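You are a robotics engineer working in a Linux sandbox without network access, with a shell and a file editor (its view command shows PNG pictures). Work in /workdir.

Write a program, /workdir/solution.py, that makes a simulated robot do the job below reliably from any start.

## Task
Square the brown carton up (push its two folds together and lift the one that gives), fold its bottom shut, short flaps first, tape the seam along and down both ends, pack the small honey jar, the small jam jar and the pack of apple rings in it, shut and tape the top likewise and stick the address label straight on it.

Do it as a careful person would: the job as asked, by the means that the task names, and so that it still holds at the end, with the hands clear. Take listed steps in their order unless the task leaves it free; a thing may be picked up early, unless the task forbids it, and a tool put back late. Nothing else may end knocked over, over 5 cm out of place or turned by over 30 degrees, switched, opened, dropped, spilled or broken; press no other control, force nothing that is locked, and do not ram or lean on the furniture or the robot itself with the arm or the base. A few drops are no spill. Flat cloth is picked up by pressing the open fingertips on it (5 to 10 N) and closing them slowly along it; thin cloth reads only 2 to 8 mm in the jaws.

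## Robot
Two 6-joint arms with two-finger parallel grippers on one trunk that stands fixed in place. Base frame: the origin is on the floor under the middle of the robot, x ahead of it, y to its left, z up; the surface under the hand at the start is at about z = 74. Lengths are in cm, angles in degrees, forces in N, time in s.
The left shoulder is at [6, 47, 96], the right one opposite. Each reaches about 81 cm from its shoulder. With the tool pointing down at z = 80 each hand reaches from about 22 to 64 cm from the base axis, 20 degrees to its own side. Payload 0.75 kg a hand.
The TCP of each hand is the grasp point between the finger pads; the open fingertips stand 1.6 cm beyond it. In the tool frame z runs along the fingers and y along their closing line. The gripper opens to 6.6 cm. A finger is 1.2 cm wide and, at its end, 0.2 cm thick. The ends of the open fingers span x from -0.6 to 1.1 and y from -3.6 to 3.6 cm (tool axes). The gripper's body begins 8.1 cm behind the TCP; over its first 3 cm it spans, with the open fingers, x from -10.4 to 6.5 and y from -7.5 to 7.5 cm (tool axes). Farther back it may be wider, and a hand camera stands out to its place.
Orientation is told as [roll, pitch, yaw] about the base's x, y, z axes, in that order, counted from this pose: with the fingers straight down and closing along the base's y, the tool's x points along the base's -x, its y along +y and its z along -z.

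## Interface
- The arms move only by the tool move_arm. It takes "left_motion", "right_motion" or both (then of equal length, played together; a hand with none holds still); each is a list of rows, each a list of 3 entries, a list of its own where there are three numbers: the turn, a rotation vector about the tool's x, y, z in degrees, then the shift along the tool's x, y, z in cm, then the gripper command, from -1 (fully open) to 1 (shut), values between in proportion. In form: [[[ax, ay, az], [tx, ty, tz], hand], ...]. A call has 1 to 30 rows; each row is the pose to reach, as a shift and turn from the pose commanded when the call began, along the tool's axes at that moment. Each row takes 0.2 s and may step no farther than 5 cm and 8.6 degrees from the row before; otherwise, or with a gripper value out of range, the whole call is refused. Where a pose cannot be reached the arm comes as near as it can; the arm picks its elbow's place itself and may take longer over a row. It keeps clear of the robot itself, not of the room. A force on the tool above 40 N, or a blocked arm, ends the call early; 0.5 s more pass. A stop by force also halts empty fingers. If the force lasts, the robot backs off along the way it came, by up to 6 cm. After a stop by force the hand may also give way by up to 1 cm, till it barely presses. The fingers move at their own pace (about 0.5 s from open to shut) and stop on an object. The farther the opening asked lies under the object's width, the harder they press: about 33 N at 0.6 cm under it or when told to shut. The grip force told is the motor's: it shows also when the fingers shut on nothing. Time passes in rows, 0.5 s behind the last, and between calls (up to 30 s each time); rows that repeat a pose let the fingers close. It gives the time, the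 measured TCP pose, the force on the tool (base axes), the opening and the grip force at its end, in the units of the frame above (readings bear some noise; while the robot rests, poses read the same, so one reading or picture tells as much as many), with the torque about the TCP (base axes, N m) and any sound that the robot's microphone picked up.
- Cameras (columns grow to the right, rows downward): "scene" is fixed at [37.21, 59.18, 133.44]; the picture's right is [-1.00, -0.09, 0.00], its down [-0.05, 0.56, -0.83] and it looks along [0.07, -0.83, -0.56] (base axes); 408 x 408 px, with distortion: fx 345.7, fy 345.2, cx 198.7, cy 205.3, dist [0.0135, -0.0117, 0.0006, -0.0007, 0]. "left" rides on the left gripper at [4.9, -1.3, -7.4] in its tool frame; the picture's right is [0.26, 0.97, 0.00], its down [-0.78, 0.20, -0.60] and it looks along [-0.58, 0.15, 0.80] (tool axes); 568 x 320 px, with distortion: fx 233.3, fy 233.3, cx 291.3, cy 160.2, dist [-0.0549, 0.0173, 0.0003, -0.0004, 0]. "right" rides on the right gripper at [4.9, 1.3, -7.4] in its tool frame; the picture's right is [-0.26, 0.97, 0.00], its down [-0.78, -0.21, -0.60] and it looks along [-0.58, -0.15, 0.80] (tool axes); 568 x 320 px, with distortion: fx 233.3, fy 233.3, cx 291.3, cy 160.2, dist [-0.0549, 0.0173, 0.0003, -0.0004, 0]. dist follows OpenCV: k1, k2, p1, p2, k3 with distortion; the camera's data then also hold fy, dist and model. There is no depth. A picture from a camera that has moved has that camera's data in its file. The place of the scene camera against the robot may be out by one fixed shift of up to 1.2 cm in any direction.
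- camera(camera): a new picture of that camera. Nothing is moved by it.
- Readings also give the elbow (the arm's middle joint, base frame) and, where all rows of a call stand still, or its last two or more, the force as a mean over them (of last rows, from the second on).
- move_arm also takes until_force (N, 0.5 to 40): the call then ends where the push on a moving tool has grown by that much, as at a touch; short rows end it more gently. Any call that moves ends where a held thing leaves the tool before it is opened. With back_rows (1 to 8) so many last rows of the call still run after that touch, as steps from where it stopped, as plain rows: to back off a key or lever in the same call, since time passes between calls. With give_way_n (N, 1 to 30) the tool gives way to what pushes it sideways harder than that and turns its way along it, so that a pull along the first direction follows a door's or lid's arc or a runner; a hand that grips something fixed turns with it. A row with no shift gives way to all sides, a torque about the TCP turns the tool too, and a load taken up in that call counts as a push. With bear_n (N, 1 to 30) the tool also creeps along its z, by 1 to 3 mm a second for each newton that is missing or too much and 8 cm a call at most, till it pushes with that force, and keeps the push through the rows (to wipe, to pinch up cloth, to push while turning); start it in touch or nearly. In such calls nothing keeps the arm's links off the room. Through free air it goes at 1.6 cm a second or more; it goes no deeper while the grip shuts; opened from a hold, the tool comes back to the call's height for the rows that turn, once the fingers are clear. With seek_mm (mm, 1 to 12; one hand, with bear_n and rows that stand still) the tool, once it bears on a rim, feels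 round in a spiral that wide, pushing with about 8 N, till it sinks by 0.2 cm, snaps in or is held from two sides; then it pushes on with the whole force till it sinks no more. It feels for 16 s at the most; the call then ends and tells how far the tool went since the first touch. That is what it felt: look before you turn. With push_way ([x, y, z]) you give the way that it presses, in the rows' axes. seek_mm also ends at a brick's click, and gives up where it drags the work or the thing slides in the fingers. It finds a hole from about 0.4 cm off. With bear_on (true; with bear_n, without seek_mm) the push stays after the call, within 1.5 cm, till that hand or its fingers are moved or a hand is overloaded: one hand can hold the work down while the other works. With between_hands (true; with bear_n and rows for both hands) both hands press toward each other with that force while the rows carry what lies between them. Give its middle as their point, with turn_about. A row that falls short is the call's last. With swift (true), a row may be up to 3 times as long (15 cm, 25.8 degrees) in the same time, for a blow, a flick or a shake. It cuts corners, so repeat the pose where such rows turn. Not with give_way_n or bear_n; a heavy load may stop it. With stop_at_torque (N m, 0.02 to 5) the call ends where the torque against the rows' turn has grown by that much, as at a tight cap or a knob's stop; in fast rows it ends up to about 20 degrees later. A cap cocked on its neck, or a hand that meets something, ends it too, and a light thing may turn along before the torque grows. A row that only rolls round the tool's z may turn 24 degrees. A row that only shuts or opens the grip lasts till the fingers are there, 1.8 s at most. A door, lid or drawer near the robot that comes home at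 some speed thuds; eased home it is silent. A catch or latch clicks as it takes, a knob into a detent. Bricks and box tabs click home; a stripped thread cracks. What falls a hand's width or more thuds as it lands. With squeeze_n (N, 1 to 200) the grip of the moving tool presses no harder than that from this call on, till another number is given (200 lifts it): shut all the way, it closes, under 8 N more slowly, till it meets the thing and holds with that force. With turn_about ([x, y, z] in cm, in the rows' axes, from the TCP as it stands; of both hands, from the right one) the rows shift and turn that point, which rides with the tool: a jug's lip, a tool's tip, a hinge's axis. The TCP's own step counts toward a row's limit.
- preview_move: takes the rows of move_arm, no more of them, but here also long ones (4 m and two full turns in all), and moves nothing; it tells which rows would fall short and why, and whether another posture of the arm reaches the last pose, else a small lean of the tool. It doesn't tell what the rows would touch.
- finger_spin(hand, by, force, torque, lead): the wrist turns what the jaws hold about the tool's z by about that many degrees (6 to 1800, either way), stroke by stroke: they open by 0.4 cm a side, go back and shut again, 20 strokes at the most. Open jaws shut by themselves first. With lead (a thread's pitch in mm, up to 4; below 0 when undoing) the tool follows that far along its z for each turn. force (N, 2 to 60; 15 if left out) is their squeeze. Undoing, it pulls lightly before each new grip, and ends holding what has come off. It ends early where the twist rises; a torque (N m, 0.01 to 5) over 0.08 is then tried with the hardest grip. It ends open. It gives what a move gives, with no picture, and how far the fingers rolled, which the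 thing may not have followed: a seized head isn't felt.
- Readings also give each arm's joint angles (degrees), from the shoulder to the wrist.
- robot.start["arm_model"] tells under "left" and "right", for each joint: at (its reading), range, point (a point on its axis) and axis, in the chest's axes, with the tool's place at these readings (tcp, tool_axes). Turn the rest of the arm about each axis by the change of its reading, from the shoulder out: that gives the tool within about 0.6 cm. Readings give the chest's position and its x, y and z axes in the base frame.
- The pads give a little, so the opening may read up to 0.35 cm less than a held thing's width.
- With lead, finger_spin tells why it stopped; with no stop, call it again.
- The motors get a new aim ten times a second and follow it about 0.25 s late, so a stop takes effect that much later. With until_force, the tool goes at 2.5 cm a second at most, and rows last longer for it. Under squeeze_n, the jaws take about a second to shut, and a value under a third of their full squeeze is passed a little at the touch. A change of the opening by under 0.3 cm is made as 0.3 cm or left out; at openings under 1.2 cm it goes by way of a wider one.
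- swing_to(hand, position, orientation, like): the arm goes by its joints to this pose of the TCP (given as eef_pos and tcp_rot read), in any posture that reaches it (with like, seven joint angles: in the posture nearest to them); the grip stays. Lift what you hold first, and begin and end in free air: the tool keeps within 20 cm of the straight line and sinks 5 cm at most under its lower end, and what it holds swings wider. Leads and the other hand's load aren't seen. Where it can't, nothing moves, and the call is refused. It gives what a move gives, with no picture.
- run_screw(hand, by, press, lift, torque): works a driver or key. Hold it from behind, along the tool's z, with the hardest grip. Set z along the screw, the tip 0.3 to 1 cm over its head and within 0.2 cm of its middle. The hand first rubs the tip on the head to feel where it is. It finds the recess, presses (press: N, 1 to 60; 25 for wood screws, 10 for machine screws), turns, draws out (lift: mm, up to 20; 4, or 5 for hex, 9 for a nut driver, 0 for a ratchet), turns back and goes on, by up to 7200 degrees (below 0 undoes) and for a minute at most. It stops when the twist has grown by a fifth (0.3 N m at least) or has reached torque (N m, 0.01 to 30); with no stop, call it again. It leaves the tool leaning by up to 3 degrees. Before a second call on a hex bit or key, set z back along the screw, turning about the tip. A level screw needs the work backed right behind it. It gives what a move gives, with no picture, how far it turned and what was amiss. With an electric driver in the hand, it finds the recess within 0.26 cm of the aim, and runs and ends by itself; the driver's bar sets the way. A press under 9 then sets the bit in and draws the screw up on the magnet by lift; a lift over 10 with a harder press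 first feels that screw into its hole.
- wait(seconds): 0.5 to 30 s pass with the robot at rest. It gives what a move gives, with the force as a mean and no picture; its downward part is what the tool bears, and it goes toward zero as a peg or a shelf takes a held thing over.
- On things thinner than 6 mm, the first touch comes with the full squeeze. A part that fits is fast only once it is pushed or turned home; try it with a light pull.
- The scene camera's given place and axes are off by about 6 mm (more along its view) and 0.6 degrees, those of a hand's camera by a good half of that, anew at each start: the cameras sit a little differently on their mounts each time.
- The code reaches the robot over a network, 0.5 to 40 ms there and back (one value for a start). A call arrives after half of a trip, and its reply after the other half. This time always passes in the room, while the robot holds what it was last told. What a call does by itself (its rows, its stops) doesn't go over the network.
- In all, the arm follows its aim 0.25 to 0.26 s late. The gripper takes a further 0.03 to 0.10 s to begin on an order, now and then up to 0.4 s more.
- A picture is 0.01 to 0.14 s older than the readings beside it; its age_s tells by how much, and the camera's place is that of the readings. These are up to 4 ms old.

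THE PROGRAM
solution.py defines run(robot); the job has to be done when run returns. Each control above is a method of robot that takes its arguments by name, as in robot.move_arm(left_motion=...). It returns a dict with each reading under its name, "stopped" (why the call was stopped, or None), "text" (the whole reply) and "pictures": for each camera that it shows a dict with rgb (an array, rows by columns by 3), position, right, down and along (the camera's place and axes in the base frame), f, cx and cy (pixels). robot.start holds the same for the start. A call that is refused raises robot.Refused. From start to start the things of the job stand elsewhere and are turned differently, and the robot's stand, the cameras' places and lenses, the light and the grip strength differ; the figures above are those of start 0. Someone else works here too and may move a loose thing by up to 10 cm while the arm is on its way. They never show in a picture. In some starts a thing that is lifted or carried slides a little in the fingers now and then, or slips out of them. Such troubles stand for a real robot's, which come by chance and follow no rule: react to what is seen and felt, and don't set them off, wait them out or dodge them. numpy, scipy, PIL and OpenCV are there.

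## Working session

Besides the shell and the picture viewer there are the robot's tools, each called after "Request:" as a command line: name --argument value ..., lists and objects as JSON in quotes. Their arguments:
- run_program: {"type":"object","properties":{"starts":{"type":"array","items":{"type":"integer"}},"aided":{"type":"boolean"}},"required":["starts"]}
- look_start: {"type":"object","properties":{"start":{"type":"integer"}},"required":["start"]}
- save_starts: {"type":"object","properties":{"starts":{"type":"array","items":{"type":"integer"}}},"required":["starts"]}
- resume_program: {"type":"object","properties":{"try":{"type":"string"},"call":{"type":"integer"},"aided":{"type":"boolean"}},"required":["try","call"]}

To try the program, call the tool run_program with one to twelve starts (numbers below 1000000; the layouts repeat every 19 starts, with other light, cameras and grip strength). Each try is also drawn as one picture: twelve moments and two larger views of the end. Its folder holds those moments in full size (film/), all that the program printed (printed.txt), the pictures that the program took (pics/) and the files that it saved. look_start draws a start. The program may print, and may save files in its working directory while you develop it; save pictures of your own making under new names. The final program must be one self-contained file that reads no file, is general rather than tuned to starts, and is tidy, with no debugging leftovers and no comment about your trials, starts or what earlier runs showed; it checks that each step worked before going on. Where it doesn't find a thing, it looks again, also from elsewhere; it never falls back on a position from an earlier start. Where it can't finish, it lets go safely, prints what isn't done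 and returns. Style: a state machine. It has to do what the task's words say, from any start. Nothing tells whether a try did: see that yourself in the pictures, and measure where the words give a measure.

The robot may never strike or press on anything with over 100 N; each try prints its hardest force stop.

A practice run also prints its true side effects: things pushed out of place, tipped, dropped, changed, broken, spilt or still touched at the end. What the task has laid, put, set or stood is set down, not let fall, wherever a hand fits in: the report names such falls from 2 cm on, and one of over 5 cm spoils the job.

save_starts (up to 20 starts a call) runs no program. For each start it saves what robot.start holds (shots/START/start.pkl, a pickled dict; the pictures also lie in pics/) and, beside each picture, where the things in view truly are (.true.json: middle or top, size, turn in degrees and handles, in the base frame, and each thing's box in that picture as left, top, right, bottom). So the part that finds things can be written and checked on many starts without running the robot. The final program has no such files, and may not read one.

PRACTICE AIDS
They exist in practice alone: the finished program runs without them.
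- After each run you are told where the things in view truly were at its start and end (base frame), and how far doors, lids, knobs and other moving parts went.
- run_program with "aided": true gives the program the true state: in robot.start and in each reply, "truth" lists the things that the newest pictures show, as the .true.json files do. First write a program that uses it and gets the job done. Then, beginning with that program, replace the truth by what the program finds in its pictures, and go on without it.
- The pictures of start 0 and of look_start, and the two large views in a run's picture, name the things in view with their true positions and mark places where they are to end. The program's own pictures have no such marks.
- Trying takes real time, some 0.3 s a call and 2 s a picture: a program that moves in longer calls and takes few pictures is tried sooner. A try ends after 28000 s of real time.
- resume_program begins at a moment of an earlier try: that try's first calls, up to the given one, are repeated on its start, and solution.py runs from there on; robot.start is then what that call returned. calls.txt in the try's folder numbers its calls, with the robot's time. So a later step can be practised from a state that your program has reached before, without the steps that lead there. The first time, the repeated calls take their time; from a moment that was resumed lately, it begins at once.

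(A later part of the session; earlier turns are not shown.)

```bash
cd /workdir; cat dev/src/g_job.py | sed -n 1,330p
```

```text
# ---------------------------------------------------------------- the job

FLAT = grid(np.linspace(-17, 17, 18), np.linspace(-12, 12, 13), [0.5])
GUN_ASIDE = -50  # the y at which the tape gun is out of the flat carton's way
STEPS = ("the carton is not squared up", "its bottom is not taped shut", "the goods are not all packed", "its top is not taped shut",
         "the label is not stuck on", "the tape gun is not back in its place")
MOST_VISITS = collections.defaultdict(lambda: 10, assess=110, recover=16, align=24, choose_good=30, hand_over=12, put_in=12, take_stock=16,
                                      fold_short=14, fetch_gun=12, survey=4)


class Job(Bench):
    """The state machine. Each state is a method that returns the name of the next one."""

    def __init__(self, robot):
        super().__init__(robot)
        self.visits = collections.Counter()
        self.spot = None  # where the standing carton is worked on
        self.gun_home = None
        self.gun_held = gun_in_hand(HANGING)
        self.gun_fallen = False
        self.gun_kind = GUN  # how it lies then
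        self.strips = 0  # laid on the side that is up
        self.fresh_tape = False  # whether the last of them is still to be checked
        self.taped = 0  # sides
        self.labelled = False
        self.good = None  # the one that is being packed
        self.packed = []
        self.disturbed = False  # whether one of these has fallen in
        self.doubts = collections.Counter()  # how often each thing has seemed to be gone

    def run(self):
        state = "survey"
        while state != "done":
            state = self.step(state)

    def step(self, state):
        self.visits[state] += 1
        if self.visits[state] > MOST_VISITS[state]:
            print(f"{state}: tried too often")
            return "give_up"
        try:
            return getattr(self, state)()
        except Exception as trouble:
            print(f"{state}: {trouble}")
            return "recover"

    def assess(self):
        """Look at the carton and choose the step that it needs next."""
        if self.carton is None:
            return "survey"
        if self.labelled:
            return "fetch_gun" if self.gun_fallen else "done"
        if self.gun_home is None or self.lost - self.astray:
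            return "take_stock"
        self.find_carton()
        if self.astray:
            return "find_good"
        if self.fresh_tape:
            return "check_tape"
        if self.gun_fallen and self.taped < 2:
            return "fetch_gun"
        needed = [FEEDER, *GOODS] + [GUN] * (self.taped < 2)
        self.lost = {thing.name for thing in needed if thing.name in self.places and self.doubts[thing.name] < 3 and self.gone(thing)}
        if self.lost:
            self.doubts.update(self.lost)
            return "take_stock"
        if self.lying:
            return "stand_up" if self.carton[3] > 82 else "align"
        upright = on_bottom(self.carton)
        if self.taped > upright:
            return "take_label" if upright else "turn_over"
        packing = upright and len(self.packed) < len(GOODS)
        if self.carton[NEAR_LONG] < 25 and np.any(abs(self.carton[:3] - self.spot) > vec(1.5, 1.5, 5) * (1 if packing else 1.7)):
            return "turn_round"
        if packing:
            return "choose_good"
        if self.carton[SHORTS].min() < 35:
            return "fold_short"
        if self.carton[FAR_LONG] < 25:
            return "fold_far_long"
        return "fold_near_long" if self.carton[NEAR_LONG] < 25 else "press_shut"

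    def recover(self):
        """After a setback: put back what is still held, and draw both hands away."""
        for hand, hold in list(self.holds.items()):
            if not self.holding(hand):
                if hold.what in self.places:
                    self.places[hold.what] = np.r_[self.arms[hand].tool[:2, 3], self.places[hold.what][2:]]
                self.gun_fallen |= hold.what == GUN.name
                self.astray |= {hold.what} & set(PACKING)
                del self.holds[hand]
            elif hold.what == GUN.name:
                return "return_gun"
            else:
                self.put_back(hand)
        for hand in HANDS:
            self.withdraw(hand)
        if self.perches:
            self.park(*HANDS)
        return "assess"

    def put_back(self, hand):
        """Set what a hand holds down where the hand took it."""
        M, here = self.holds[hand].pose, self.arms[hand].tool
        if distance(here, M)[0] > 3:
            height = max(here[2, 3], M[2, 3] + 8, 102 if self.holds[hand].what in PACKING else 0)
            self.rig.go(hand, shifted(here, Z * (height - here[2, 3])), 0)
            self.rig.glide(hand, shifted(M, Z * (height - M[2, 3])))
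            self.rig.go(hand, shifted(M, 2 * Z))
        self.rig.go(hand, M, 0, step=0.5)
        self.release(hand, self.arms[hand].gap + 3)

    def give_up(self):
        """Let go of everything as gently as can be, and tell what is not done."""
        for hand in HANDS:
            with contextlib.suppress(Trouble):
                if self.holding(hand) and self.holds[hand].what == GUN.name:
                    self.lay_gun_down()
                elif self.holding(hand):
                    self.put_back(hand)
            with contextlib.suppress(Trouble):
                self.withdraw(hand)
        done = (self.carton is not None and not self.lying, self.taped > 0, len(self.packed) == len(GOODS), self.taped > 1,
                self.labelled, not self.gun_fallen)
        print("Not finished:", "; ".join(step for step, is_done in zip(STEPS, done) if not is_done))
        return "done"

    # ------------------------------------------------------------ taking stock

    def survey(self):
        """Learn from views of the flat carton what the arms and cameras are off by."""
        self.choose_perches(self.eyes.take("scene"))
        self.park(*HANDS)
        pictures = self.look()
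        if self.visits["survey"] > 1:
            pictures = self.views("right", WORK_ZONE, 3, scatter=10)
        place = next((place for place in (self.find_flat([picture]) for picture in pictures) if place is not None), None)
        if place is None:
            raise Trouble("the carton is not found")
        for hand in HANDS:
            pictures += self.views(hand, vec(*place[:2], TABLE), 8)
            self.park(hand)
        pictures.append(self.eyes.take("scene"))
        place, support = self.eyes.calibrate(CARTON, lying_carton, place, pictures)
        if not supported(support) or not supported(support[-1:]):
            raise Trouble("the views of the carton do not agree")
        self.carton = self.before = np.r_[place, 2]
        return "take_stock"

    def take_stock(self):
        """Find the things that have not been seen yet or are no longer at their places."""
        at_home = self.gun_home is None or np.array_equal(self.gun_home, self.places[GUN.name])
        for hand, things in (("right", [GUN]), ("left", [FEEDER, BOARD, PACK, HONEY, JAM])):
            wanted = [thing for thing in things if thing.name in self.lost - self.astray or thing.name not in [*self.places, *self.packed]]
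            if wanted:
                self.find_things(wanted, hand)
        if at_home:
            self.gun_home = self.places[GUN.name]
        return "assess"

    # ------------------------------------------------------------ squaring the carton up

    def squaring_choices(self, C):
        """For the carton lying at C: the room for the right hand, then the best lean of the left one and the best slide."""
        solids = self.solids()
        yield self.room("right", [C @ fold_lift(2), backed(C @ fold_lift(2, 1), 4)], solids, HALF_OPEN), 0
        room, lean = max((min(self.room("left", [C @ fold_stop(2, lean, slide) for slide in (0, -0.7)], solids, HALF_OPEN), 2)
                          - abs(lean - 20) / 40, lean) for lean in (15, 20, 25))
        yield room, lean
        overbent = apply(C, carton_points(lying_carton((0, 0, 0, 135))))
        yield max((min(self.room("left", [C @ fold_stop(corner, lean, slide * ramp(corner, 45, 85)) for corner in (55, 70, 85, 95)], solids, HALF_OPEN),
                       self.room("right", [C @ fold_lift(corner, slide * ramp(corner, 45, 85)) for corner in (15, 30, 70, 135)], solids, HALF_OPEN),
                       clearance(overbent + slide * C[:3, 0], solids), self.best_pinch(C @ pose((slide - 7, 0, 0)))[0], 2) - slide / 40,
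                   slide) for slide in (0, 4, 8, 12))

    def best_pinch(self, T):
        """The room and the way for taking the tube that lies at T by a flap."""
        ways = [[T @ M for M in flap_pinch(turn)] for turn in (0, 15, 30)]
        return max(((min(self.room("right", way, self.solids(), 5.3), 2), way) for way in ways), key=lambda option: option[0])

    def align(self):
        """Slide the flat carton to where both hands have room at its folds."""
        if self.carton[3] > 12 or self.visits["align"] > 5 + 3 * self.visits["square"]:
            return "square"
        C, here, solids = self.frame, self.carton[:3], self.solids()
        columns = [(M, half + 30 * Z, radius) for M, half, radius in solids]
        now = min(clearance(apply(C, FLAT), columns), 0.8)

        def apart(places):
            return 2.5 + 5 * (clearance(np.vstack([apply(planar(*place), FLAT) for place in places]), columns) - now)

        def track(place):
            tracks = ([here + (place - here) * s + bulge * 4 * s * (1 - s) for s in np.linspace(0, 1, 7)] for bulge in grid([0, -3, 3], [0, -2, 2], [0]))
            return max(tracks, key=lambda places: min(apart(places), 2))

        def rooms(place):
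            yield apply(planar(*place), grid([-19], [-2, 2], [0]))[:, 0].min() - TABLE_EDGE + 1
            yield apart([place])
            yield from (room for room, _ in self.squaring_choices(planar(*place)))
            yield apart(track(place))

        places = [here] + [place for place in grid(np.arange(36, 55, 1.5), np.arange(-32, -4, 1.5), range(-120, -29, 6))
                           if np.any(abs(place - here) > (1, 1, 6))]
        target, room = best_of(places, lambda place: 0.02 * np.linalg.norm((place - here) * (1, 1, 0.3)) + 0.7 * (place is not here), rooms, 2)
        if room < 0.8 and self.places[GUN.name][1] > GUN_ASIDE - 5:
            return "clear_gun"
        if target is here:
            return "square"
        contact = apply(C, (2, 0, 2 * CARD))
        ahead, moves = unit((contact - self.arms["right"].shoulder) * (1, 1, 0)), [planar(*place) @ inverse(C) for place in track(target)]
        options = [tip(contact + 0.6 * sin(lean) * Z, leaning(lean, ahead, -ahead)) for lean in (0, 12, 24)]
        M = max(options, key=lambda M: min(self.room("right", [M, moves[-1] @ M], solids), 2))
        way = [D @ M for D in moves]
        self.approach("right", [backed(M, 9)] + way)
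        self.rig.go("right", backed(M, 1.5))
        self.rig.go("right", M, -14 * Z, step=0.5)
        for _ in range(3):
            pull = way[-1][:3, 3] - way[0][:3, 3]
            self.rig.go("right", way, -14 * Z + 5 * pull / max(np.linalg.norm(pull), 3), step=1, turn=3, hold=1)
            self.carton = np.r_[target, 2]
            self.find_carton()
            M = way[-1]
            way = [M, planar(*target) @ inverse(self.frame) @ M]
            if np.all(abs(self.carton[:3] - target) < (0.7, 0.7, 2.5)) or self.room("right", way[1:], solids) < 0:
                break
        self.rig.go("right", [backed(M, 1), backed(M, 9)], 0)
        self.park("right")
        return "assess"

    def clear_gun(self):
        """Slide the tape gun aside, out of the carton's way."""
        M = self.grip_gun()
        shift = min(GUN_ASIDE - self.places[GUN.name][1], -7) * Y
        self.rig.go("right", [shifted(M, 0.2 * Z), shifted(M, shift + 0.2 * Z), shifted(M, shift)], step=1, squeeze_n=200)
        self.places[GUN.name] = self.places[GUN.name] + np.r_[shift, 0]
        self.release("right", 4.6)
        self.rig.go("right", shifted(M, shift + 10 * Z))
        self.park("right")
        return "assess"

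    def square(self):
        """Push the folds together and lift the right one, with the left hand as a stop."""
        C, start = self.frame, self.carton[3] if self.carton[3] > 8 else 2
        u = C[:3, 0]
        _, lean, slide = (choice for _, choice in self.squaring_choices(C))
        ready = {"left": C @ fold_stop(start, lean, -0.9), "right": C @ fold_lift(start, 1.2)}
        self.travel("left", [backed(ready["left"], 12), ready["left"], C @ fold_stop(85, lean, slide)])
        self.approach("right", [backed(ready["right"], 12), ready["right"], C @ fold_lift(45), C @ fold_lift(138, slide)])
        self.rig.move({hand: (shifted(backed(M, 0.5), Z), 0, HALF_OPEN) for hand, M in ready.items()})
        self.rig.move({hand: (M, -2 * Z, None) for hand, M in ready.items()}, step=0.5, hold=1, insist=True)
        self.rig.move({"left": (C @ fold_stop(start, lean, 0.1), 2 * u - 2 * Z, None), "right": (C @ fold_lift(start), -5 * u - Z, None)},
                      step=0.4, hold=1, insist=True)
        self.arms["left"].settle()

        def push(corner):
            return np.interp(corner, [8, 17, 24, 32, 45, 75], [19 + 2 * min(self.visits["square"], 4), 15, 11, 8, 6, 4])

        def lift(corners, stops=None, slides=0):
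            self.rig.move({"left": (stops, [push(corner) * u / 2 - 2 * Z * (stops is None) for corner in corners], None),
                           "right": ([C @ fold_lift(*stage) for stage in np.broadcast(corners, slides)],
                                     [-push(corner) * u - 5 * Z * ramp(corner, 30, 85) for corner in corners], None)}, step=0.4, hold=1, insist=True)
            if abs(self.miss("right") @ u) > 2.5:
                raise Trouble("the carton does not open")

        lift([start])
        C = shifted(C, u * np.clip(self.miss("right") @ u, -2, 1))
        for corners in ((5, 8, 12), (17, 24, 32, 45)):
            if corners[-1] > start:
                lift([corner for corner in corners if corner > start])
        self.carton[3] = max(start, 45)
        self.confirm_carton(3)
        corners = np.linspace(max(start, 45), 85, 5)
        slides = np.linspace(0, slide, 5)
        stay = self.arms["left"].goal @ inverse(fold_stop(start, lean))
        lift(corners, [stay @ fold_stop(corner, lean, shift) for corner, shift in zip(corners, slides)], slides)
        self.carton += np.r_[slide * u[:2], 0, 85 - self.carton[3]]
        self.confirm_carton(3)
        return "overbend"

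    def overbend(self):
        """Bend the tube over so far that it springs back square."""
        C = self.arms["right"].goal @ inverse(fold_lift(85))
        M, u = self.arms["left"].goal @ inverse(fold_stop(85)) @ fold_stop(95), C[:3, 0]
        self.rig.move({"left": (M, u, None), "right": (C @ fold_lift(95), -3 * u - 8 * Z, None)}, step=0.5, turn=3, insist=True)
        self.carton[3] = 95
        self.rig.wait(4)
        self.rig.go("left", backed(M, 3), 0, step=0.5, insist=True)
        self.rig.go("left", [shifted(backed(M, 4), 12 * Z), shifted(backed(M, 8), 22 * Z)], insist=True)
        self.confirm_carton(3)
        self.rig.go("right", [C @ fold_lift(corner) for corner in (105, 112, 122, 132, 139)], -2 * u - 8 * Z, step=0.5, insist=True)
        self.rig.wait(5)
        back = [shifted(C @ fold_lift(corner), u + Z) for corner in (135, 120, 105, 90)]
        self.rig.go("right", back + [backed(C @ fold_lift(85), 12)], 0, step=1.5)
        self.carton[3] = 88
        self.park(*HANDS)
        return "assess"

    def work_spot(self, rim):
        """Where the carton, with its rim at this height, is best folded and taped: x, y and yaw."""
        emptied = GOODS if rim == RIM_ON_BOTTOM else ()
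        beside_gun = self.solids((GUN, *emptied))
        solids = beside_gun + GUN.solids(self.gun_home)
        guns = [gun_at(*stage[:3]) for stage in TO_WALL[1:] + UP_WALL[1:] + DOWN_WALL[-2:] + CUT[-1:] + AWAY]
        outline = carton_points(standing_carton(vec(0, 0, 0, rim, 90, 0, 0, 0, 0))) - rim * Z

        def rooms(place):
            F = planar(*place, rim)
            yield clearance(apply(F, outline), self.solids() + solids) - 1
            yield self.room("right", [F @ G @ inverse(self.gun_held) for G in guns], beside_gun, 2.3)
            yield clearance(np.vstack([apply(F @ G, GUN_POINTS) for G in guns]), beside_gun)
            yield self.room("left", [F @ M for M in (long_ramp(1, 0), long_ramp(1, 82), longs_hold(45)[0], longs_hold(90)[0], side_hold(0.6))], solids)
            yield self.room("right", [F @ M for M in (short_hook(1, 0), short_hook(-1, 0), short_hook(-1, 104), long_ramp(-1, 0), long_ramp(-1, 82))], solids)
            if rim == RIM_ON_FLAPS:
                yield min(self.room(hand, [F @ pose((0, 0, -6)) @ corner_grip(end, 40, away) for away in (0, 4)], solids)
                          for hand, end in zip(HANDS, (-1, 1)))

        places = grid(np.arange(36, 45), np.arange(-26, -7), range(-66, -33, 4))
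        return best_of(places, lambda place: 0.03 * np.linalg.norm((place - (39, -17, -50)) * (1, 1, 0.3)), rooms, 2)

    def stand_up(self):
        """Take the tube by a bottom flap and stand it bottom up."""
        C, corner = self.frame, self.carton[3]
        _, way = self.best_pinch(C @ pose((14 * cos(corner) - 7, 0, 14 * sin(corner) - 14)))
        M = way[-1]
        middle = C @ pose((7 * cos(corner) - 7, 0, CARD + 7 * sin(corner)))
        self.spot, _ = self.work_spot(RIM_ON_FLAPS)
        held = inverse(middle) @ M
        lifted = [shifted(M, 5 * Z), shifted(about(M[:3, 3], C[:3, 0], -20) @ M, 16 * Z)]
        down = planar(*self.spot, TABLE + 11.9) @ pose(R=rx(-90)) @ held
        self.approach("right", way + lifted + self.arms["right"].glide_way(lifted[-1], shifted(down, 9 * Z)))
```

```bash
cd /workdir; cat dev/src/g_job.py | sed -n 331,640p
```

```text
        self.rig.go("right", way, jaws=5.3, step=1.5, turn=4)
        self.grip("right", "carton", 200, 0.05, 0.8)
        self.carton = np.r_[self.spot, RIM_ON_FLAPS, 180 - corner, np.zeros(4)]
        self.rig.go("right", lifted, step=1.5, turn=4)
        self.rig.glide("right", shifted(down, 9 * Z))
        self.rig.go("right", shifted(down, 2 * Z))
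        self.rig.go("right", down, step=0.5)
        self.release("right", 4.5)
        self.rig.go("right", shifted(down, 9 * Z))
        self.park("right")
        return "assess"

    # ------------------------------------------------------------ shutting one side

    def fold_short(self):
        """Hook a short flap that still stands and bend it well over."""
        F, end, angles = self.frame, 1 if self.carton[FAR_SHORT] < 35 else -1, np.linspace(0, 104, 18)
        way = [F @ short_hook(end, angle) for angle in angles]
        self.approach("right", [shifted(way[0], 6 * Z)] + way[::6])
        self.rig.go("right", shifted(way[0], Z), jaws=0, hold=1)
        self.rig.go("right", way[0], -9 * Z, step=0.5)
        self.rig.go("right", way, [-Z * np.interp(angle, [10, 55, 85], [10, 9, 3]) - 2 * end * cos(angle) * F[:3, 0] for angle in angles], step=0.5)
        self.rig.wait(3)
        self.rig.go("right", shifted(way[-1], 13 * Z), 0)
        self.carton[FAR_SHORT if end > 0 else NEAR_SHORT] = 55
        self.park("right")
        return "assess"

    def wedge(self, hand, side):
        """Lay a hand across a long flap and wedge that inward. Returns the way back."""
        F, angles = self.frame, np.linspace(0, 82, 21)
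        way = [F @ long_ramp(side, angle) for angle in angles]
        back = -way[0][:3, 2]
        self.travel(hand, [shifted(way[0], 4 * back + 6 * Z)] + way[::5])
        if hand == "right":
            self.confirm_carton()
        self.rig.go(hand, shifted(way[0], 1.2 * Z), jaws=0, hold=1)
        self.rig.go(hand, way[0], -8 * Z, step=0.5)
        self.rig.go(hand, way, [-Z * np.interp(angle, [30, 70], [11, 6]) - 2 * side * cos(angle) * F[:3, 1] for angle in angles], step=0.5)
        self.carton[SHORTS] = 84
        self.carton[FAR_LONG if side > 0 else NEAR_LONG] = 46
        return [shifted(way[i], 1.5 * Z) for i in (16, 12, 8)] + [shifted(way[8], 7 * back + 7 * Z)]

    def fold_far_long(self):
        """Hold both short flaps down with the right hand and fold the far long one over them with the left."""
        F = self.frame
        self.approach("right", [F @ shorts_hold(12), F @ shorts_hold(0)])
        self.rig.go("right", F @ shorts_hold(5))
        self.rig.go("right", F @ shorts_hold(-0.1, -4.6), -5 * Z, step=0.5)
        back = self.wedge("left", 1)
        self.rig.go("right", [F @ shorts_hold(10, -3), F @ shorts_hold(14, 4)], 0)
        self.rig.wait(4)
        self.rig.go("left", back, 0, step=1.5)
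        self.park(*HANDS)
        return "assess"

    def fold_near_long(self):
        back = self.wedge("right", -1)
        self.rig.wait(4)
        self.rig.go("right", back, 0, step=1.5)
        self.park("right")
        return "assess"

    def press_shut(self):
        """Press both long flaps flat with the left hand, which stays on them."""
        F = self.frame
        angles = (45, 55, 65, 75, 90)
        way, openings = zip(*((F @ M, opening) for M, opening in map(longs_hold, angles)))
        self.approach("left", [shifted(way[0], 8 * Z), way[-1], F @ side_hold(0.6)])
        self.rig.go("left", shifted(way[0], 1.5 * Z))
        self.rig.go("left", way[0], -8 * Z, step=0.5)
        self.rig.go("left", way, [-Z * np.interp(angle, [45, 90], [9, 19]) for angle in angles], openings, step=0.4, hold=1)
        self.carton[LONGS + SHORTS] = 90
        self.find_carton()
        if self.miss("left")[2] > 1 or self.carton[LONGS].min() < 75:
            raise Trouble("the flaps do not lie flat")
        self.before[LONGS] = 46
        return "take_gun"

    def grip_gun(self):
        """Grip the lying gun by its handle, close to the roll."""
        arm = self.arms["right"]

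        def grip_pose():
            q = arm.solve(planar(*self.places[GUN.name]) @ pose(2.9 * Z) @ GUN_GRIP, None if self.perched("right") else arm.q)
            return arm.forward(np.r_[q[:5], np.clip(q[5] - arm.offset[5], -171, 171) + arm.offset[5]])

        self.park("right")
        M = grip_pose()
        self.travel("right", [backed(M, 10), M])
        self.close_look(GUN, "right")
        M = grip_pose()
        self.rig.go("right", [backed(M, 6), M], jaws=4.6, step=1.5)
        self.grip("right", GUN.name, 15, 1.7, 2.9)
        return M

    def take_gun(self):
        """Lift the gun; it swings down between the fingertips until its handle rests against the hand."""
        M = self.grip_gun()
        ahead = M[:3, 0]
        top = shifted(M, 25 * Z + 6 * ahead)
        self.rig.go("right", [shifted(M, 13 * Z + 4 * ahead), top], 3 * Z, step=1)
        self.rig.go("right", about(top[:3, 3], np.cross(Z, ahead), -25) @ top)
        self.rig.go("right", hold=6, squeeze_n=200)
        self.gun_held = gun_in_hand(HANGING)
        self.rig.glide("right", self.frame @ gun_at(17, 8, 0) @ inverse(self.gun_held))
        self.check_grip("right")
        return "tape"

    def see_gun(self):
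        """Renew how the gun sits in the hand."""
        pictures, M = [self.eyes.take("scene"), self.eyes.take("right")], self.arms["right"].tool
        seat, _, support = fit(GUN.parts, lambda seat: [M @ gun_in_hand(seat) @ pose(-2.9 * Z)] * len(GUN.parts), HANGING,
                               (8, 1.5, 0.3, 1, 1.5), pictures, reaches=(40, 25, 16, 10, 8, 6))
        if not supported(support[-1:]):
            raise Trouble("the tape gun does not hang as it should")
        self.gun_held = gun_in_hand(seat)

    def roll(self, stages, step=0.5, shift=(0, 0), **options):
        """Take the gun through some stages of its stroke, shifted along u and z."""
        F, poses, loads = self.frame, [], []
        for u, z, tilt, along, up in stages:
            G = F @ gun_at(u + shift[0], z + shift[1], tilt)
            M, push = G @ inverse(self.gun_held), F[:3, :3] @ (along, 0, up)
            torque = np.cross(apply(G, NOSE) - M[:3, 3], push) + np.cross(apply(G, 2 * X) - M[:3, 3], 3 * Z)
            poses.append(M)
            loads.append(np.r_[push + 3 * Z, torque / 100])
        self.rig.go("right", poses, loads, step=step, turn=4, **options)

    def roller(self):
        return apply(inverse(self.frame) @ self.arms["right"].tool @ self.gun_held, NOSE)

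    def climb_far_wall(self):
        """Feel for the far wall, and roll up it until the roller gives way over its edge."""
        self.roll(ON_WALL[:1], 0.4)
        shift = (0, 0)
        for _ in range(2):
            self.roll(ON_WALL[1:], 0.4, shift, hold=3)
            wall = self.roller()[0]
            shift = (np.clip(wall - 11.4, -1, 0.5), 0)
        if self.arms["right"].gap > 2.55:
            raise Trouble("the tape gun has twisted between the fingers")
        self.roll(UP_WALL, 0.5, shift)
        for z in (1.3, 2, 2.7):
            self.roll([(11.3, z, -65, -5, 4)], 0.5, shift)
            if self.roller()[0] < wall - 0.65:
                break
        self.roll(ONTO_TOP, 0.5, shift)

    def descend_near_wall(self):
        """Roll over the near edge and down the wall. A roller that stays behind on the edge is taken over it again, lower."""
        for lower in (0, 0.7, 1.4):
            self.roll(OVER_EDGE, 0.3, (-lower / 2, -lower))
            inward = np.clip(self.roller()[0] + 11.4, 0, 0.7)
            self.roll(DOWN_WALL[:2], 0.3, (inward, -lower))
            if self.roller()[2] < -1.4 - lower:
                break
        self.roll(DOWN_WALL[2:], 0.3, (inward, 0))

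    def tape(self):
        """Run the tape up the far end, along the seam and down the near end, and cut it."""
        F = self.frame
        self.roll(TO_WALL[:1], 1.5)
        self.see_gun()
        self.roll(TO_WALL, 1.5)
        self.rig.heard.clear()
        self.climb_far_wall()
        if "rip" not in self.rig.heard:
            raise Trouble("no tape is heard to unwind")
        self.strips, self.fresh_tape = self.strips + 1, True
        self.rig.go("left", shifted(self.arms["left"].goal, 4 * Z), 0, step=1)
        self.rig.go("left", [F @ side_hold(4), F @ side_hold(1.2)], jaws=0)
        self.rig.go("left", F @ side_hold(0.6), -16 * Z, step=0.5)
        self.roll(ALONG_TOP)
        self.descend_near_wall()
        self.roll(CUT)
        self.roll(AWAY, 1.5)
        return "return_gun"

    def lay_gun_down(self):
        """Set the gun's nose down and lay the gun back where it lay at first. One that hangs freely is swung forward for that."""
        home = planar(*self.gun_home)
        M = home @ inverse(planar(*self.places[GUN.name])) @ self.holds["right"].pose
        ahead, length = M[:3, 0] * np.sign(M[:3, 0] @ home[:3, 0]), 15.3 - apply(inverse(home), M[:3, 3])[0]
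        angles = np.arange(72 if self.gun_fallen else 56, -1, -8)
        way = [shifted(about(apply(M, TIP * Z), np.cross(ahead, Z), self.gun_fallen * angle / 2) @ M,
                       ahead * (length - length * cos(angle) + 2.9 * sin(angle)) + Z * (length * sin(angle) + 2.9 * cos(angle) - 2.9)) for angle in angles]
        self.rig.glide("right", shifted(way[0], 6 * Z), force=3 * Z)
        self.rig.go("right", way, [Z * angle / 20 for angle in angles], step=1)
        self.places[GUN.name] = self.gun_home
        self.release("right", 4.6)
        self.rig.go("right", backed(M, 10))

    def return_gun(self):
        """Take both hands off the carton and put the gun back."""
        F, M, (u, w, z) = self.frame, self.arms["right"].tool, self.roller()
        beside = abs(u) < 20 and abs(w) < 10 and not self.gun_fallen
        if beside and z < 6:
            away = 3 * np.sign(u) * F[:3, 0] * (z < 0.5)
            self.rig.go("right", [shifted(M, away), shifted(M, away + (7 - z) * Z)], 3 * Z, step=1.5)
        self.withdraw("left")
        self.park("left")
        if beside:
            self.roll([(max(u, -10), 10, 0, 0, 0), (18, 10, 0, 0, 0)], 2.5)
        self.lay_gun_down()
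        self.park("right")
        return "assess"

    def best_handle_grip(self, place):
        """Where along its handle, and with what lean, the fallen gun is best taken at a place; and the room for that and for its way home."""
        G, solids = self.gun_kind.model(place)[0], self.around(GUN)

        def rooms(option):
            yield clearance(np.linspace((*place[:2], 80), (*self.gun_home[:2], 80)), solids) - 2.5
            M = handle_grip(G, *option)
            yield self.room("right", [M, backed(M, 6)], solids + self.gun_kind.solids(place)[:-1], 4.6)

        return best_of(itertools.product((-9, -10.5, -12, -13.5), range(-45, 46, 15)),
                       lambda option: abs(option[0] + 10.5) / 10 + abs(option[1]) / 60, rooms, 2.5)

    def fetch_gun(self):
        """Lift the fallen gun by the end of its handle. It then hangs straight down, and can be laid back right side up."""
        gun = self.gun_kind = self.find_fallen(FALLEN_GUNS, "right")
        place = self.places[GUN.name]
        if gun is GUN_ON_EDGE:
            return "topple_gun"
        if gun is GUN_ON_PLATE and np.all(abs(wrap(place - self.gun_home)[:3]) < (3, 3, 15)):
            self.gun_fallen = False
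            self.park("right")
            return "assess"
        G, ((along, lean), room) = gun.model(place)[0], self.best_handle_grip(place)
        if room < -0.3:
            return "drag_gun"
        M, top = handle_grip(G, along, lean), shifted(handle_grip(G, along, 0), -along * G[:3, 0] + (16 - along) * Z)
        self.travel("right", [backed(M, 10), M, top])
        M = self.close_look(gun, "right") @ M
        self.rig.go("right", [backed(M, 6), M], jaws=4.6, step=1.5)
        self.grip("right", GUN.name, 15, 1.7, 2.9)
        self.holds["right"] = self.holds["right"]._replace(pose=handle_grip(planar(*self.places[GUN.name]), along, 0))
        self.rig.go("right", [shifted(M, 6 * Z), top], 3 * Z, step=1)
        return "return_gun"

    def drag_gun(self):
        """Press the fingertips on the fallen gun's roll and slide it to where its handle is free."""
        place, solids = self.places[GUN.name], self.around(GUN)
        G = self.gun_kind.model(place)[0]
        hub, outline = vec(*apply(G, (3.4, 0.85, 2.9))[:2], TABLE + 5.4), apply(G, np.vstack([GUN_POINTS, NOSE]) + 2.9 * Z)
        ahead, now = unit((hub - self.arms["right"].shoulder) * (1, 1, 0)), min(clearance(outline, solids), 1)
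        options = [tip(hub + 0.6 * sin(lean) * Z, leaning(lean, rz(turn) @ ahead, rz(turn) @ ahead * side))
                   for lean in (0, 15, 30, 40) for turn in (0, -50, 50) for side in (-1, 1)]
        M, _ = best_of(options, lambda M: 1 + M[2, 2], lambda M: [self.room("right", [M, backed(M, 6)], solids, HALF_OPEN)], 2)

        def rooms(shift):
            yield (outline + shift)[:, 0].min() - TABLE_EDGE + 5
            yield 2 + 3 * (min(clearance(outline + s * shift, solids) for s in np.linspace(0.1, 1, 6)) - now)
            yield self.room("right", [backed(M, 6), M, shifted(M, shift)], solids, HALF_OPEN) + 1
            yield self.best_handle_grip(place + np.r_[shift, 0])[1]

        shift, room = best_of(grid(range(-20, 21, 4), range(-24, 25, 4), [0]), lambda shift: np.linalg.norm(shift) / 25, rooms, 2)
        if room < 0:
            raise Trouble("there is no room to fetch the tape gun")
        way = [M, shifted(M, shift)]
        self.travel("right", [backed(M, 9)] + way)
        self.rig.go("right", backed(M, 1.5), jaws=HALF_OPEN)
        self.rig.go("right", M, -12 * Z, step=0.5)
        self.rig.go("right", way, -12 * Z + 5 * unit(shift), step=1)
        self.places[GUN.name] = place + np.r_[shift, 0]
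        self.rig.go("right", [backed(way[-1], 1), backed(way[-1], 9)], 0)
        return "fetch_gun"

    def topple_gun(self):
        """Tip the gun that has come to stand on its edge over, to the side where it has room. A push that rises does not slide it."""
        G, solids = GUN_ON_EDGE.model(self.places[GUN.name])[0], self.around(GUN)
        axle = apply(G, (3.4, 0.85, 2.9))
        push = max((-G[:3, 2], G[:3, 2]), key=lambda way: min(clearance((axle + 9 * way)[None], solids), (axle + 9 * way)[0] - TABLE_EDGE, 6))
        way = [tip(axle + push * along + height * Z, aim(-Z, G[:3, 0])) for along, height in ((-6, 14), (-6, 1), (-4.5, 1), (2, 4.6), (6, 5), (6, 14))]
        if self.room("right", way, solids, 0) < 0:
            raise Trouble("there is no room to tip the tape gun over")
        self.travel("right", way)
        self.rig.go("right", way, jaws=0, step=0.7)
        self.park("right")
        return "assess"

    def check_tape(self):
        """See whether the tape lies all along the seam and down both ends; if not, another strip is laid."""
        for hand, end in zip(HANDS, (-1, 1)):
            self.pictures += self.views(hand, apply(self.frame, (10 * end, 0, 0)), 1, (30, 40), end * self.frame[:3, 0])
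            self.park(hand)
        seen, self.fresh_tape = self.tape_seen() > 0.1, False
        if seen.all() or self.strips > 2 and seen[2:-2].all():
            self.taped, self.strips = self.taped + 1, 0
        else:
            print("check_tape: the tape is incomplete")
        return "assess"

    # ------------------------------------------------------------ turning the carton over

    def turn_over(self):
        """Take the carton by two opposite edges and roll it half a turn about that diagonal."""
        start = self.frame @ pose(-6 * Z)
        self.spot, _ = self.work_spot(RIM_ON_BOTTOM)
        solids, ends = self.solids(), dict(zip(HANDS, (-1, 1)))

        def carton(x, y, yaw, z, roll):
            return pose((x, y, z), rz(yaw) @ from_rotvec(unit(X - Y) * roll))

        def rooms(place):
            B = carton(*place, TABLE + 6.1, 180)
            yield clearance(apply(B, grid([-10.4, 0, 10.4], [-7.4, 0, 7.4], [0, 6])), solids) - 1
            yield min(self.room(hand, [B @ corner_grip(end, -47, away) for away in (0, 4)], solids) for hand, end in ends.items())
```

```bash
cd /workdir; cat dev/src/g_job.py | sed -n 641,940p
```

```text
        landing, _ = best_of(grid(np.arange(36, 45), np.arange(-26, -7), range(-60, -19, 5)),
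                             lambda place: 0.03 * np.linalg.norm((place - (*self.spot[:2], -35)) * (1, 1, 0.3)), rooms, 2)

        def carry(stages, squeeze=12, lead=0.0, **options):
            """The far-reaching left arm has little strength to spare; where it leads, the right one helps to lift it."""
            self.rig.move({hand: ([shifted(B @ corner_grip(end, pitch), -end * lead * Z) for B, pitch in stages],
                                  [-squeeze * end * B[:3, :3] @ unit((10.35, -7.35, 0)) for B, _ in stages], None)
                           for hand, end in ends.items()}, insist=True, **options)
            if np.linalg.norm(np.subtract(*(apply(self.arms[hand].tool, TIP * Z) for hand in HANDS))) < 17.8:
                raise Trouble("the carton is not between the hands")

        aloft = [(carton(39, -15, -45, 98, roll), 0) for roll in range(0, 181, 30)]
        for hand, end in ends.items():
            self.travel(hand, [shifted(start @ corner_grip(end, 40, 4), 10 * Z), start @ corner_grip(end, 40)] + [B @ corner_grip(end, 0) for B, _ in aloft[::3]])
        self.confirm_carton()
        self.rig.move({hand: (start @ corner_grip(end, 40, 3.4), 0, OPEN) for hand, end in ends.items()})
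        self.rig.move({hand: (start @ corner_grip(end, 40), 0, OPEN) for hand, end in ends.items()}, step=1)
        carry([(start, 40)], 10, hold=1)
        carry([(shifted(start, 1.3 * Z), 40), (shifted(start, 5 * Z), 32)], 10, 1.3, step=0.7, turn=2)
        carry(aloft[:1], step=1, turn=2)
        self.carton = np.r_[landing - (0, 0, 90), RIM_ON_BOTTOM, 90, np.zeros(4)]
        carry(aloft)
        down = carton(*landing, TABLE + 6.1, 180)
        carry([(shifted(down, 7 * Z), -40), (shifted(down, 2 * Z), -47)], step=1, turn=2)
        carry([(shifted(down, -0.5 * Z), -47)], step=0.5)
        self.rig.move({hand: (None, 0, None) for hand in HANDS})
        self.rig.move({hand: ([down @ corner_grip(end, -47, 4), shifted(down @ corner_grip(end, -47, 5), 14 * Z)], 0, None) for hand, end in ends.items()})
        self.park(*HANDS)
        return "assess"

    def turn_round(self):
        """Take the standing carton by a long flap and bring it to the spot where it is worked on."""
        here = self.carton[:3]
        held = tip(vec(0, -7.175 + 4 * sin(self.carton[NEAR_LONG]), 4), aim(-Z, X))
        way = [planar(*(here + (self.spot - here) * s), self.carton[3]) @ held for s in np.linspace(0, 1, 5)]
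        self.approach("right", [backed(way[0], 9)] + way)
        self.rig.go("right", way[0], jaws=5.3)
        self.grip("right", "carton", 200, 0.05, 0.8)
        self.rig.go("right", [shifted(M, 0.3 * Z) for M in way] + way[-1:], step=1.5, turn=4)
        self.carton[:3] = self.spot
        self.release("right", 4.3)
        self.rig.go("right", backed(way[-1], 9))
        self.park("right")
        return "assess"

    # ------------------------------------------------------------ packing

    def best_grasp(self, hand, thing, place, lean, solids):
        """The best pose in which a hand takes a thing that stands at a place, and the room that it leaves."""
        top, outward = vec(*place[:2], place[3] + PACKING[thing.name].height), heading(place[:2] - self.arms[hand].shoulder[:2])

        def taking(yaw):
            return grasp(top, yaw, lean, 3 if hand == "left" else 2.2)

        yaw, room = best_of(place[2] + vec(0, 180) if thing is PACK else range(-180, 180, 15), lambda yaw: abs(wrap(yaw - outward)) / 900,
                            lambda yaw: [self.room(hand, [taking(yaw), backed(taking(yaw), 4)], solids)], 1.5)
        return taking(yaw), room

    def around(self, thing):
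        return self.solids([thing]) + self.carton_solids()

    def choose_good(self):
        """Choose the first of the goods that the right hand reaches or is handed with ease, or else the easiest."""
        def rooms(option):
            thing, state = option
            if state == "put_in":
                yield self.best_grasp("right", thing, self.places[thing.name], PACKING[thing.name].lean, self.around(thing))[1]
            else:
                yield self.relay(thing)[-1] - 0.3

        options = [(thing, state) for thing in GOODS if thing.name not in self.packed for state in ("put_in", "hand_over")]
        (self.good, state), room = best_of(options, lambda option: 0, rooms, 0.6)
        if room < -0.3:
            raise Trouble("there is no room to take the goods")
        return state

    def pick(self, hand, thing, M, onward):
        """Grip one of the goods in a pose that is corrected from close by."""
        good = PACKING[thing.name]
        self.travel(hand, [backed(M, 9), M] + onward)
        self.rig.go(hand, backed(M, 4.5), step=1.5)
        M = self.close_look(thing, hand) @ M
        self.rig.go(hand, [backed(M, 4), M], step=1)
        self.grip(hand, thing.name, good.squeeze, good.width - 0.8, good.width + 0.6)
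        return M

    def free_spots(self, thing, xs, ys, yaws):
        """Places at which a thing stands wholly on the board or wholly beside it."""
        board, outline = inverse(planar(*self.places[BOARD.name])), np.vstack([part.points[::4] for part in thing.parts])
        solids, spots = self.solids([thing, BOARD]) + self.carton_solids(), []
        for place in grid(xs, ys, yaws):
            points = apply(planar(*place), outline)
            beyond = (abs(apply(board, points)[:, :2]) - (5, 10)).max(1)
            if beyond.max() < 0.5 or beyond.min() > 0.8:
                spots.append((np.r_[place, thing.foot if beyond.max() < 0.5 else TABLE], min(points[:, 0].min() - TABLE_EDGE + 1.5, clearance(points, solids))))
        return spots

    def relay(self, thing):
        """How the left hand best moves a thing into the right hand's reach: the spot, both poses, and the room left."""
        good, solids = PACKING[thing.name], self.around(thing)
        picks = {lean: self.best_grasp("left", thing, self.places[thing.name], lean, solids) for lean in (0, -12, 12, -24, 24, -34, 34)}
        spots = self.free_spots(thing, np.arange(29.5, 48, 1.5), np.arange(-14, 12, 1.5), range(-90, 90, 20) if thing is PACK else [0])

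        def placing(spot):
            return max(((lean, *self.best_grasp("left", thing, spot, lean, solids)) for lean in picks if picks[lean][1] > 0),
                       key=lambda option: min(option[2], picks[option[0]][1]) - abs(option[0]) / 100, default=(0, None, -9))

        def rooms(option):
            spot, room = option
            yield room
            yield self.best_grasp("right", thing, spot, good.lean, solids)[1] - 0.1
            lean, _, room = placing(spot)
            yield min(room, picks[lean][1])

        (spot, _), room = best_of(spots, lambda option: np.hypot(option[0][0] - 34, option[0][1]) / 40, rooms, 1.3)
        lean, N, _ = placing(spot)
        return spot, picks[lean][0], N, room

    def carry_over(self, hand, thing, M, N):
        """Take a thing in one pose of a hand and set it down in another. Returns the first as it was corrected."""
        M = self.pick(hand, thing, M, self.arms[hand].glide_way(shifted(M, 9 * Z), shifted(N, 9 * Z)) + [N])
        self.rig.go(hand, shifted(M, 9 * Z), 1.5 * Z)
        self.rig.glide(hand, shifted(N, 9 * Z))
        self.rig.go(hand, shifted(N, 1.5 * Z))
        self.rig.go(hand, shifted(N, -0.3 * Z), 0, step=0.5)
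        self.check_grip(hand)
        self.release(hand, OPEN)
        self.rig.go(hand, backed(N, 9))
        return M

    def hand_over(self):
        """Bring the chosen thing, with the left hand, to where the right hand reaches it."""
        thing = self.good
        spot, M, N, _ = self.relay(thing)
        turn = heading((N @ inverse(self.carry_over("left", thing, M, N)))[:3, 0])
        self.places[thing.name] = np.r_[spot[:2], wrap(self.places[thing.name][2] + turn), spot[3]]
        self.park("left")
        return "assess"

    def find_good(self):
        """Look for one of the goods that has gone astray. It may have fallen into the carton, or stand or lie on the table."""
        thing = self.good = next(thing for thing in GOODS if thing.name in self.astray)
        kinds, hand = [thing, TOPPLED[thing]], HANDS[int(self.places[thing.name][1] < -5)]
        pictures = self.views("right", vec(*self.carton[:2], 78), 4, (36, 44), scatter=3, slant=8)
        self.park("right")
        kind, place, found = self.best_kind(kinds, zone_round(self.carton, 9), pictures)
        if found and self.in_carton(place):
            self.note_packed(kind, inverse(self.frame) @ kind.model(place)[0])
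            self.disturbed = True
        else:
            kind = self.find_fallen(kinds, hand)
            self.park(hand)
            if kind is not thing:
                return "stand_jar"
        self.astray.discard(thing.name)
        self.lost.discard(thing.name)
        return "assess"

    def stand_jar(self):
        """Take a jar that lies on its side, turn it upright in the air and stand it on a free spot."""
        jar, place = self.good, self.places[self.good.name]
        if jar is PACK:
            raise Trouble("the pack of apple rings lies on its face, too wide for the jaws")
        solids, lying = self.around(jar) + [TABLE_TOP], TOPPLED[jar].model(place)[0]
        grips = [(hand, jar_grip(lean, camera)) for hand in HANDS for lean in (25, 35, 45, 55, 63) for camera in (1, -1)]
        picks = [(hand, H, self.room(hand, [lying @ H, backed(lying @ H, 6), shifted(lying @ H, 9 * Z)], solids)) for hand, H in grips]
        spots = self.free_spots(jar, np.arange(30, 58, 2.5), np.arange(-50, 25, 2.5), [0])

        def rooms(option):
            (hand, H, pick_room), (spot, spot_room), yaw = option
            yield min(pick_room + 0.5, spot_room)
            N = planar(*spot) @ pose(R=rz(yaw)) @ H
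            yield self.room(hand, [N, backed(N, 7), shifted(N, 9 * Z)], solids) + 0.5
            yield self.room(hand, self.arms[hand].glide_way(shifted(lying @ H, 9 * Z), shifted(N, 9 * Z)), solids)

        options = itertools.product([pick for pick in picks if pick[2] > -0.5], [spot for spot in spots if spot[1] > 1], place[2] + np.arange(0, 360, 30))
        option, room = best_of(options, lambda option: np.linalg.norm(option[1][0][:2] - (place[:2] + (36, 0)) / 2) / 30, rooms, 1.5)
        if room < 0:
            raise Trouble(f"there is no room to stand the {jar.name} up")
        (hand, H, _), (spot, _), yaw = option
        self.carry_over(hand, TOPPLED[jar], lying @ H, planar(*spot) @ pose(R=rz(yaw)) @ H)
        self.places[jar.name] = spot
        self.park(hand)
        return "assess"

    def note_packed(self, thing, M):
        """Note that a thing is in the carton, at a pose in the carton's frame."""
        self.contents += [(M @ pose(middle), vec(*half), radius) for middle, half, radius in thing.shapes]
        self.packed.append(thing.name)
        del self.places[thing.name]

    def slot(self, thing):
        """How a thing goes into the carton: as planned, or else beside what has fallen in."""
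        good, F = PACKING[thing.name], self.frame
        if not self.disturbed:
            return good
        outline = np.vstack([part.points[::2] for part in thing.parts])
        solids = [panel for panel in carton_panels(carton_model(self.carton)) if panel[0][2, 3] > TABLE + 2]
        solids += [(F @ M, half, radius) for M, half, radius in self.contents]

        def rooms(option):
            yield clearance(apply(F @ packed_foot(option), outline), solids)
            yield self.room("right", [F @ packed_grasp(option)], solids, good.width + 1.2) + 0.5

        options = [good] + [good._replace(u=u, w=w, yaw=yaw, lean=lean, tilt=tilt) for u, w, yaw in grid(range(-7, 8), range(-4, 5), (-8, 0, 8))
                            for lean in (-4, 4, 12) for tilt in (-10, 0, 10)]
        option, room = best_of(options, lambda option: np.hypot(option.u - good.u, option.w - good.w) / 40, rooms, 0.5)
        if room < -0.3:
            raise Trouble(f"there is no room in the carton for the {thing.name}")
        return option

    def put_in(self):
        """Stand the chosen thing in the carton with the right hand."""
        thing = self.good
        good, F, arm = self.slot(thing), self.frame, self.arms["right"]
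        M, _ = self.best_grasp("right", thing, self.places[thing.name], good.lean, self.around(thing))
        inside = F @ packed_grasp(good)
        above = F @ grasp(vec(good.u / 2, good.w / 2, 9.5 + good.height), good.yaw + 90, good.lean, 2.2)

        def lifted(M):
            return [about(M[:3, 3] + height * Z, np.cross(M[:3, 3] - arm.shoulder, Z), tilt) @ shifted(M, height * Z) for height, tilt in ((6, 0), (19, 18))]

        M = self.pick("right", thing, M, lifted(M) + arm.glide_way(lifted(M)[-1], above) + [inside])
        self.rig.go("right", lifted(M), 1.5 * Z)
        self.rig.glide("right", above)
        self.confirm_carton()
        self.rig.go("right", [blend(shifted(above, -12 * Z), shifted(inside, 6 * Z), 0.7), shifted(inside, 2 * Z)], step=1.5)
        self.rig.go("right", shifted(inside, -0.3 * Z), 0, step=0.5)
        self.check_grip("right")
        self.note_packed(thing, packed_foot(good._replace(tilt=0)))
        self.release("right", arm.gap + 1.2)
        self.rig.go("right", [backed(inside, 4), backed(inside, 15)], step=1.5)
        self.park("right")
        return "assess"

    # ------------------------------------------------------------ labelling

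    def take_label(self):
        """Pinch the label's free end and draw it off the feeder."""
        self.find_things([FEEDER], "left")
        L = planar(*self.places[FEEDER.name]) @ pose(7.5 * Z, rz(90))
        M, N, back = L @ LABEL_PINCH, self.frame @ LABEL_SPOT @ LABEL_PINCH, -L[:3, 0]
        self.travel("left", [shifted(M, 5 * back + 2 * Z), M, shifted(N, 8 * Z), N])
        self.rig.go("left", shifted(M, 4 * back), jaws=3, hold=1)
        self.rig.go("left", M, step=0.7, hold=1)
        self.rig.go("left", jaws=0, hold=6)
        self.rig.go("left", [shifted(M, 4 * back + Z), shifted(M, 9 * back + 2 * Z)], step=0.5)
        self.rig.go("left", shifted(M, 9 * back + 12 * Z))
        self.rig.glide("left", shifted(N, 9 * Z))
        return "stick_label"

    def see_label(self):
        """How the label has shifted and turned between the left fingertips."""
        pinch = self.arms["left"].tool @ inverse(LABEL_PINCH) @ pose(-3.3 * X)
        seat, _, support = fit(LABEL, lambda seat: [pinch @ pose((*seat[:2], 0), rz(seat[2]) @ ry(seat[3])) @ pose(3.3 * X)], (0, 0, 0, 30),
                               (0.7, 0.7, 6, 8), self.pictures, reaches=(9, 6, 4, 3, 3))
        return pose(-3.3 * X) @ planar(*seat[:3], 0) @ pose(3.3 * X) if supported(support) else np.eye(4)

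    def stick_label(self):
        """Lay the label on the top, far end first, and press it down."""
        self.find_carton()
        target = self.frame @ LABEL_SPOT
        N, ahead = target @ inverse(self.see_label()) @ LABEL_PINCH, target[:3, 0]
        self.rig.go("left", [shifted(N, height * Z + ahead * (8.1 - np.sqrt(8.1 ** 2 - min(height, 3.5) ** 2))) for height in (6, 4, 2.5, 1.2, 0.3)], step=0.5)
        self.travel("right", [target @ label_press(1, 5), target @ label_press(-4, 0)])
        self.rig.go("right", target @ label_press(1, 1), jaws=3, hold=1)
        self.dab(target, [3.8, 2.2, 0.6])
        self.rig.go("left", jaws=1.5, hold=2)
        self.rig.go("left", shifted(N, 0.3 * Z - 4 * ahead), step=0.5)
        self.rig.go("left", shifted(N, 8 * Z - 9 * ahead))
        self.park("left")
        self.dab(target, [-1, -2.5, -4])
        self.withdraw("right")
        self.park("right")
        return "check_label"

    def dab(self, target, spots):
        """Press the right fingertips on some spots of the label, and leave them on the last."""
        stages = [stage for x in spots for stage in ((x, 1, 0), (x, 0, 0), (x, 0, 6), (x, 0, 6), (x, 0, 0), (x, 1, 0))][:-2]
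        M = self.arms["right"].goal
        self.rig.go("right", [shifted(M, Z)] + [target @ label_press(x, height) for x, height, _ in stages], [0 * Z] + [-push * Z for *_, push in stages], step=0.8)

    def check_label(self):
        self.find_carton()
        place, _, support = fit(LABEL, lambda place: [self.frame @ LABEL_SPOT @ planar(*place, 0)], (0, 0, 0), (2, 2, 8), self.pictures)
        if not supported(support):
            raise Trouble("the label is not on the carton")
        print(f"The label lies {abs(place[2]):.0f} degrees off the seam's direction.")
        self.labelled = True
        return "assess"


def run(robot):
    Job(robot).run()
```

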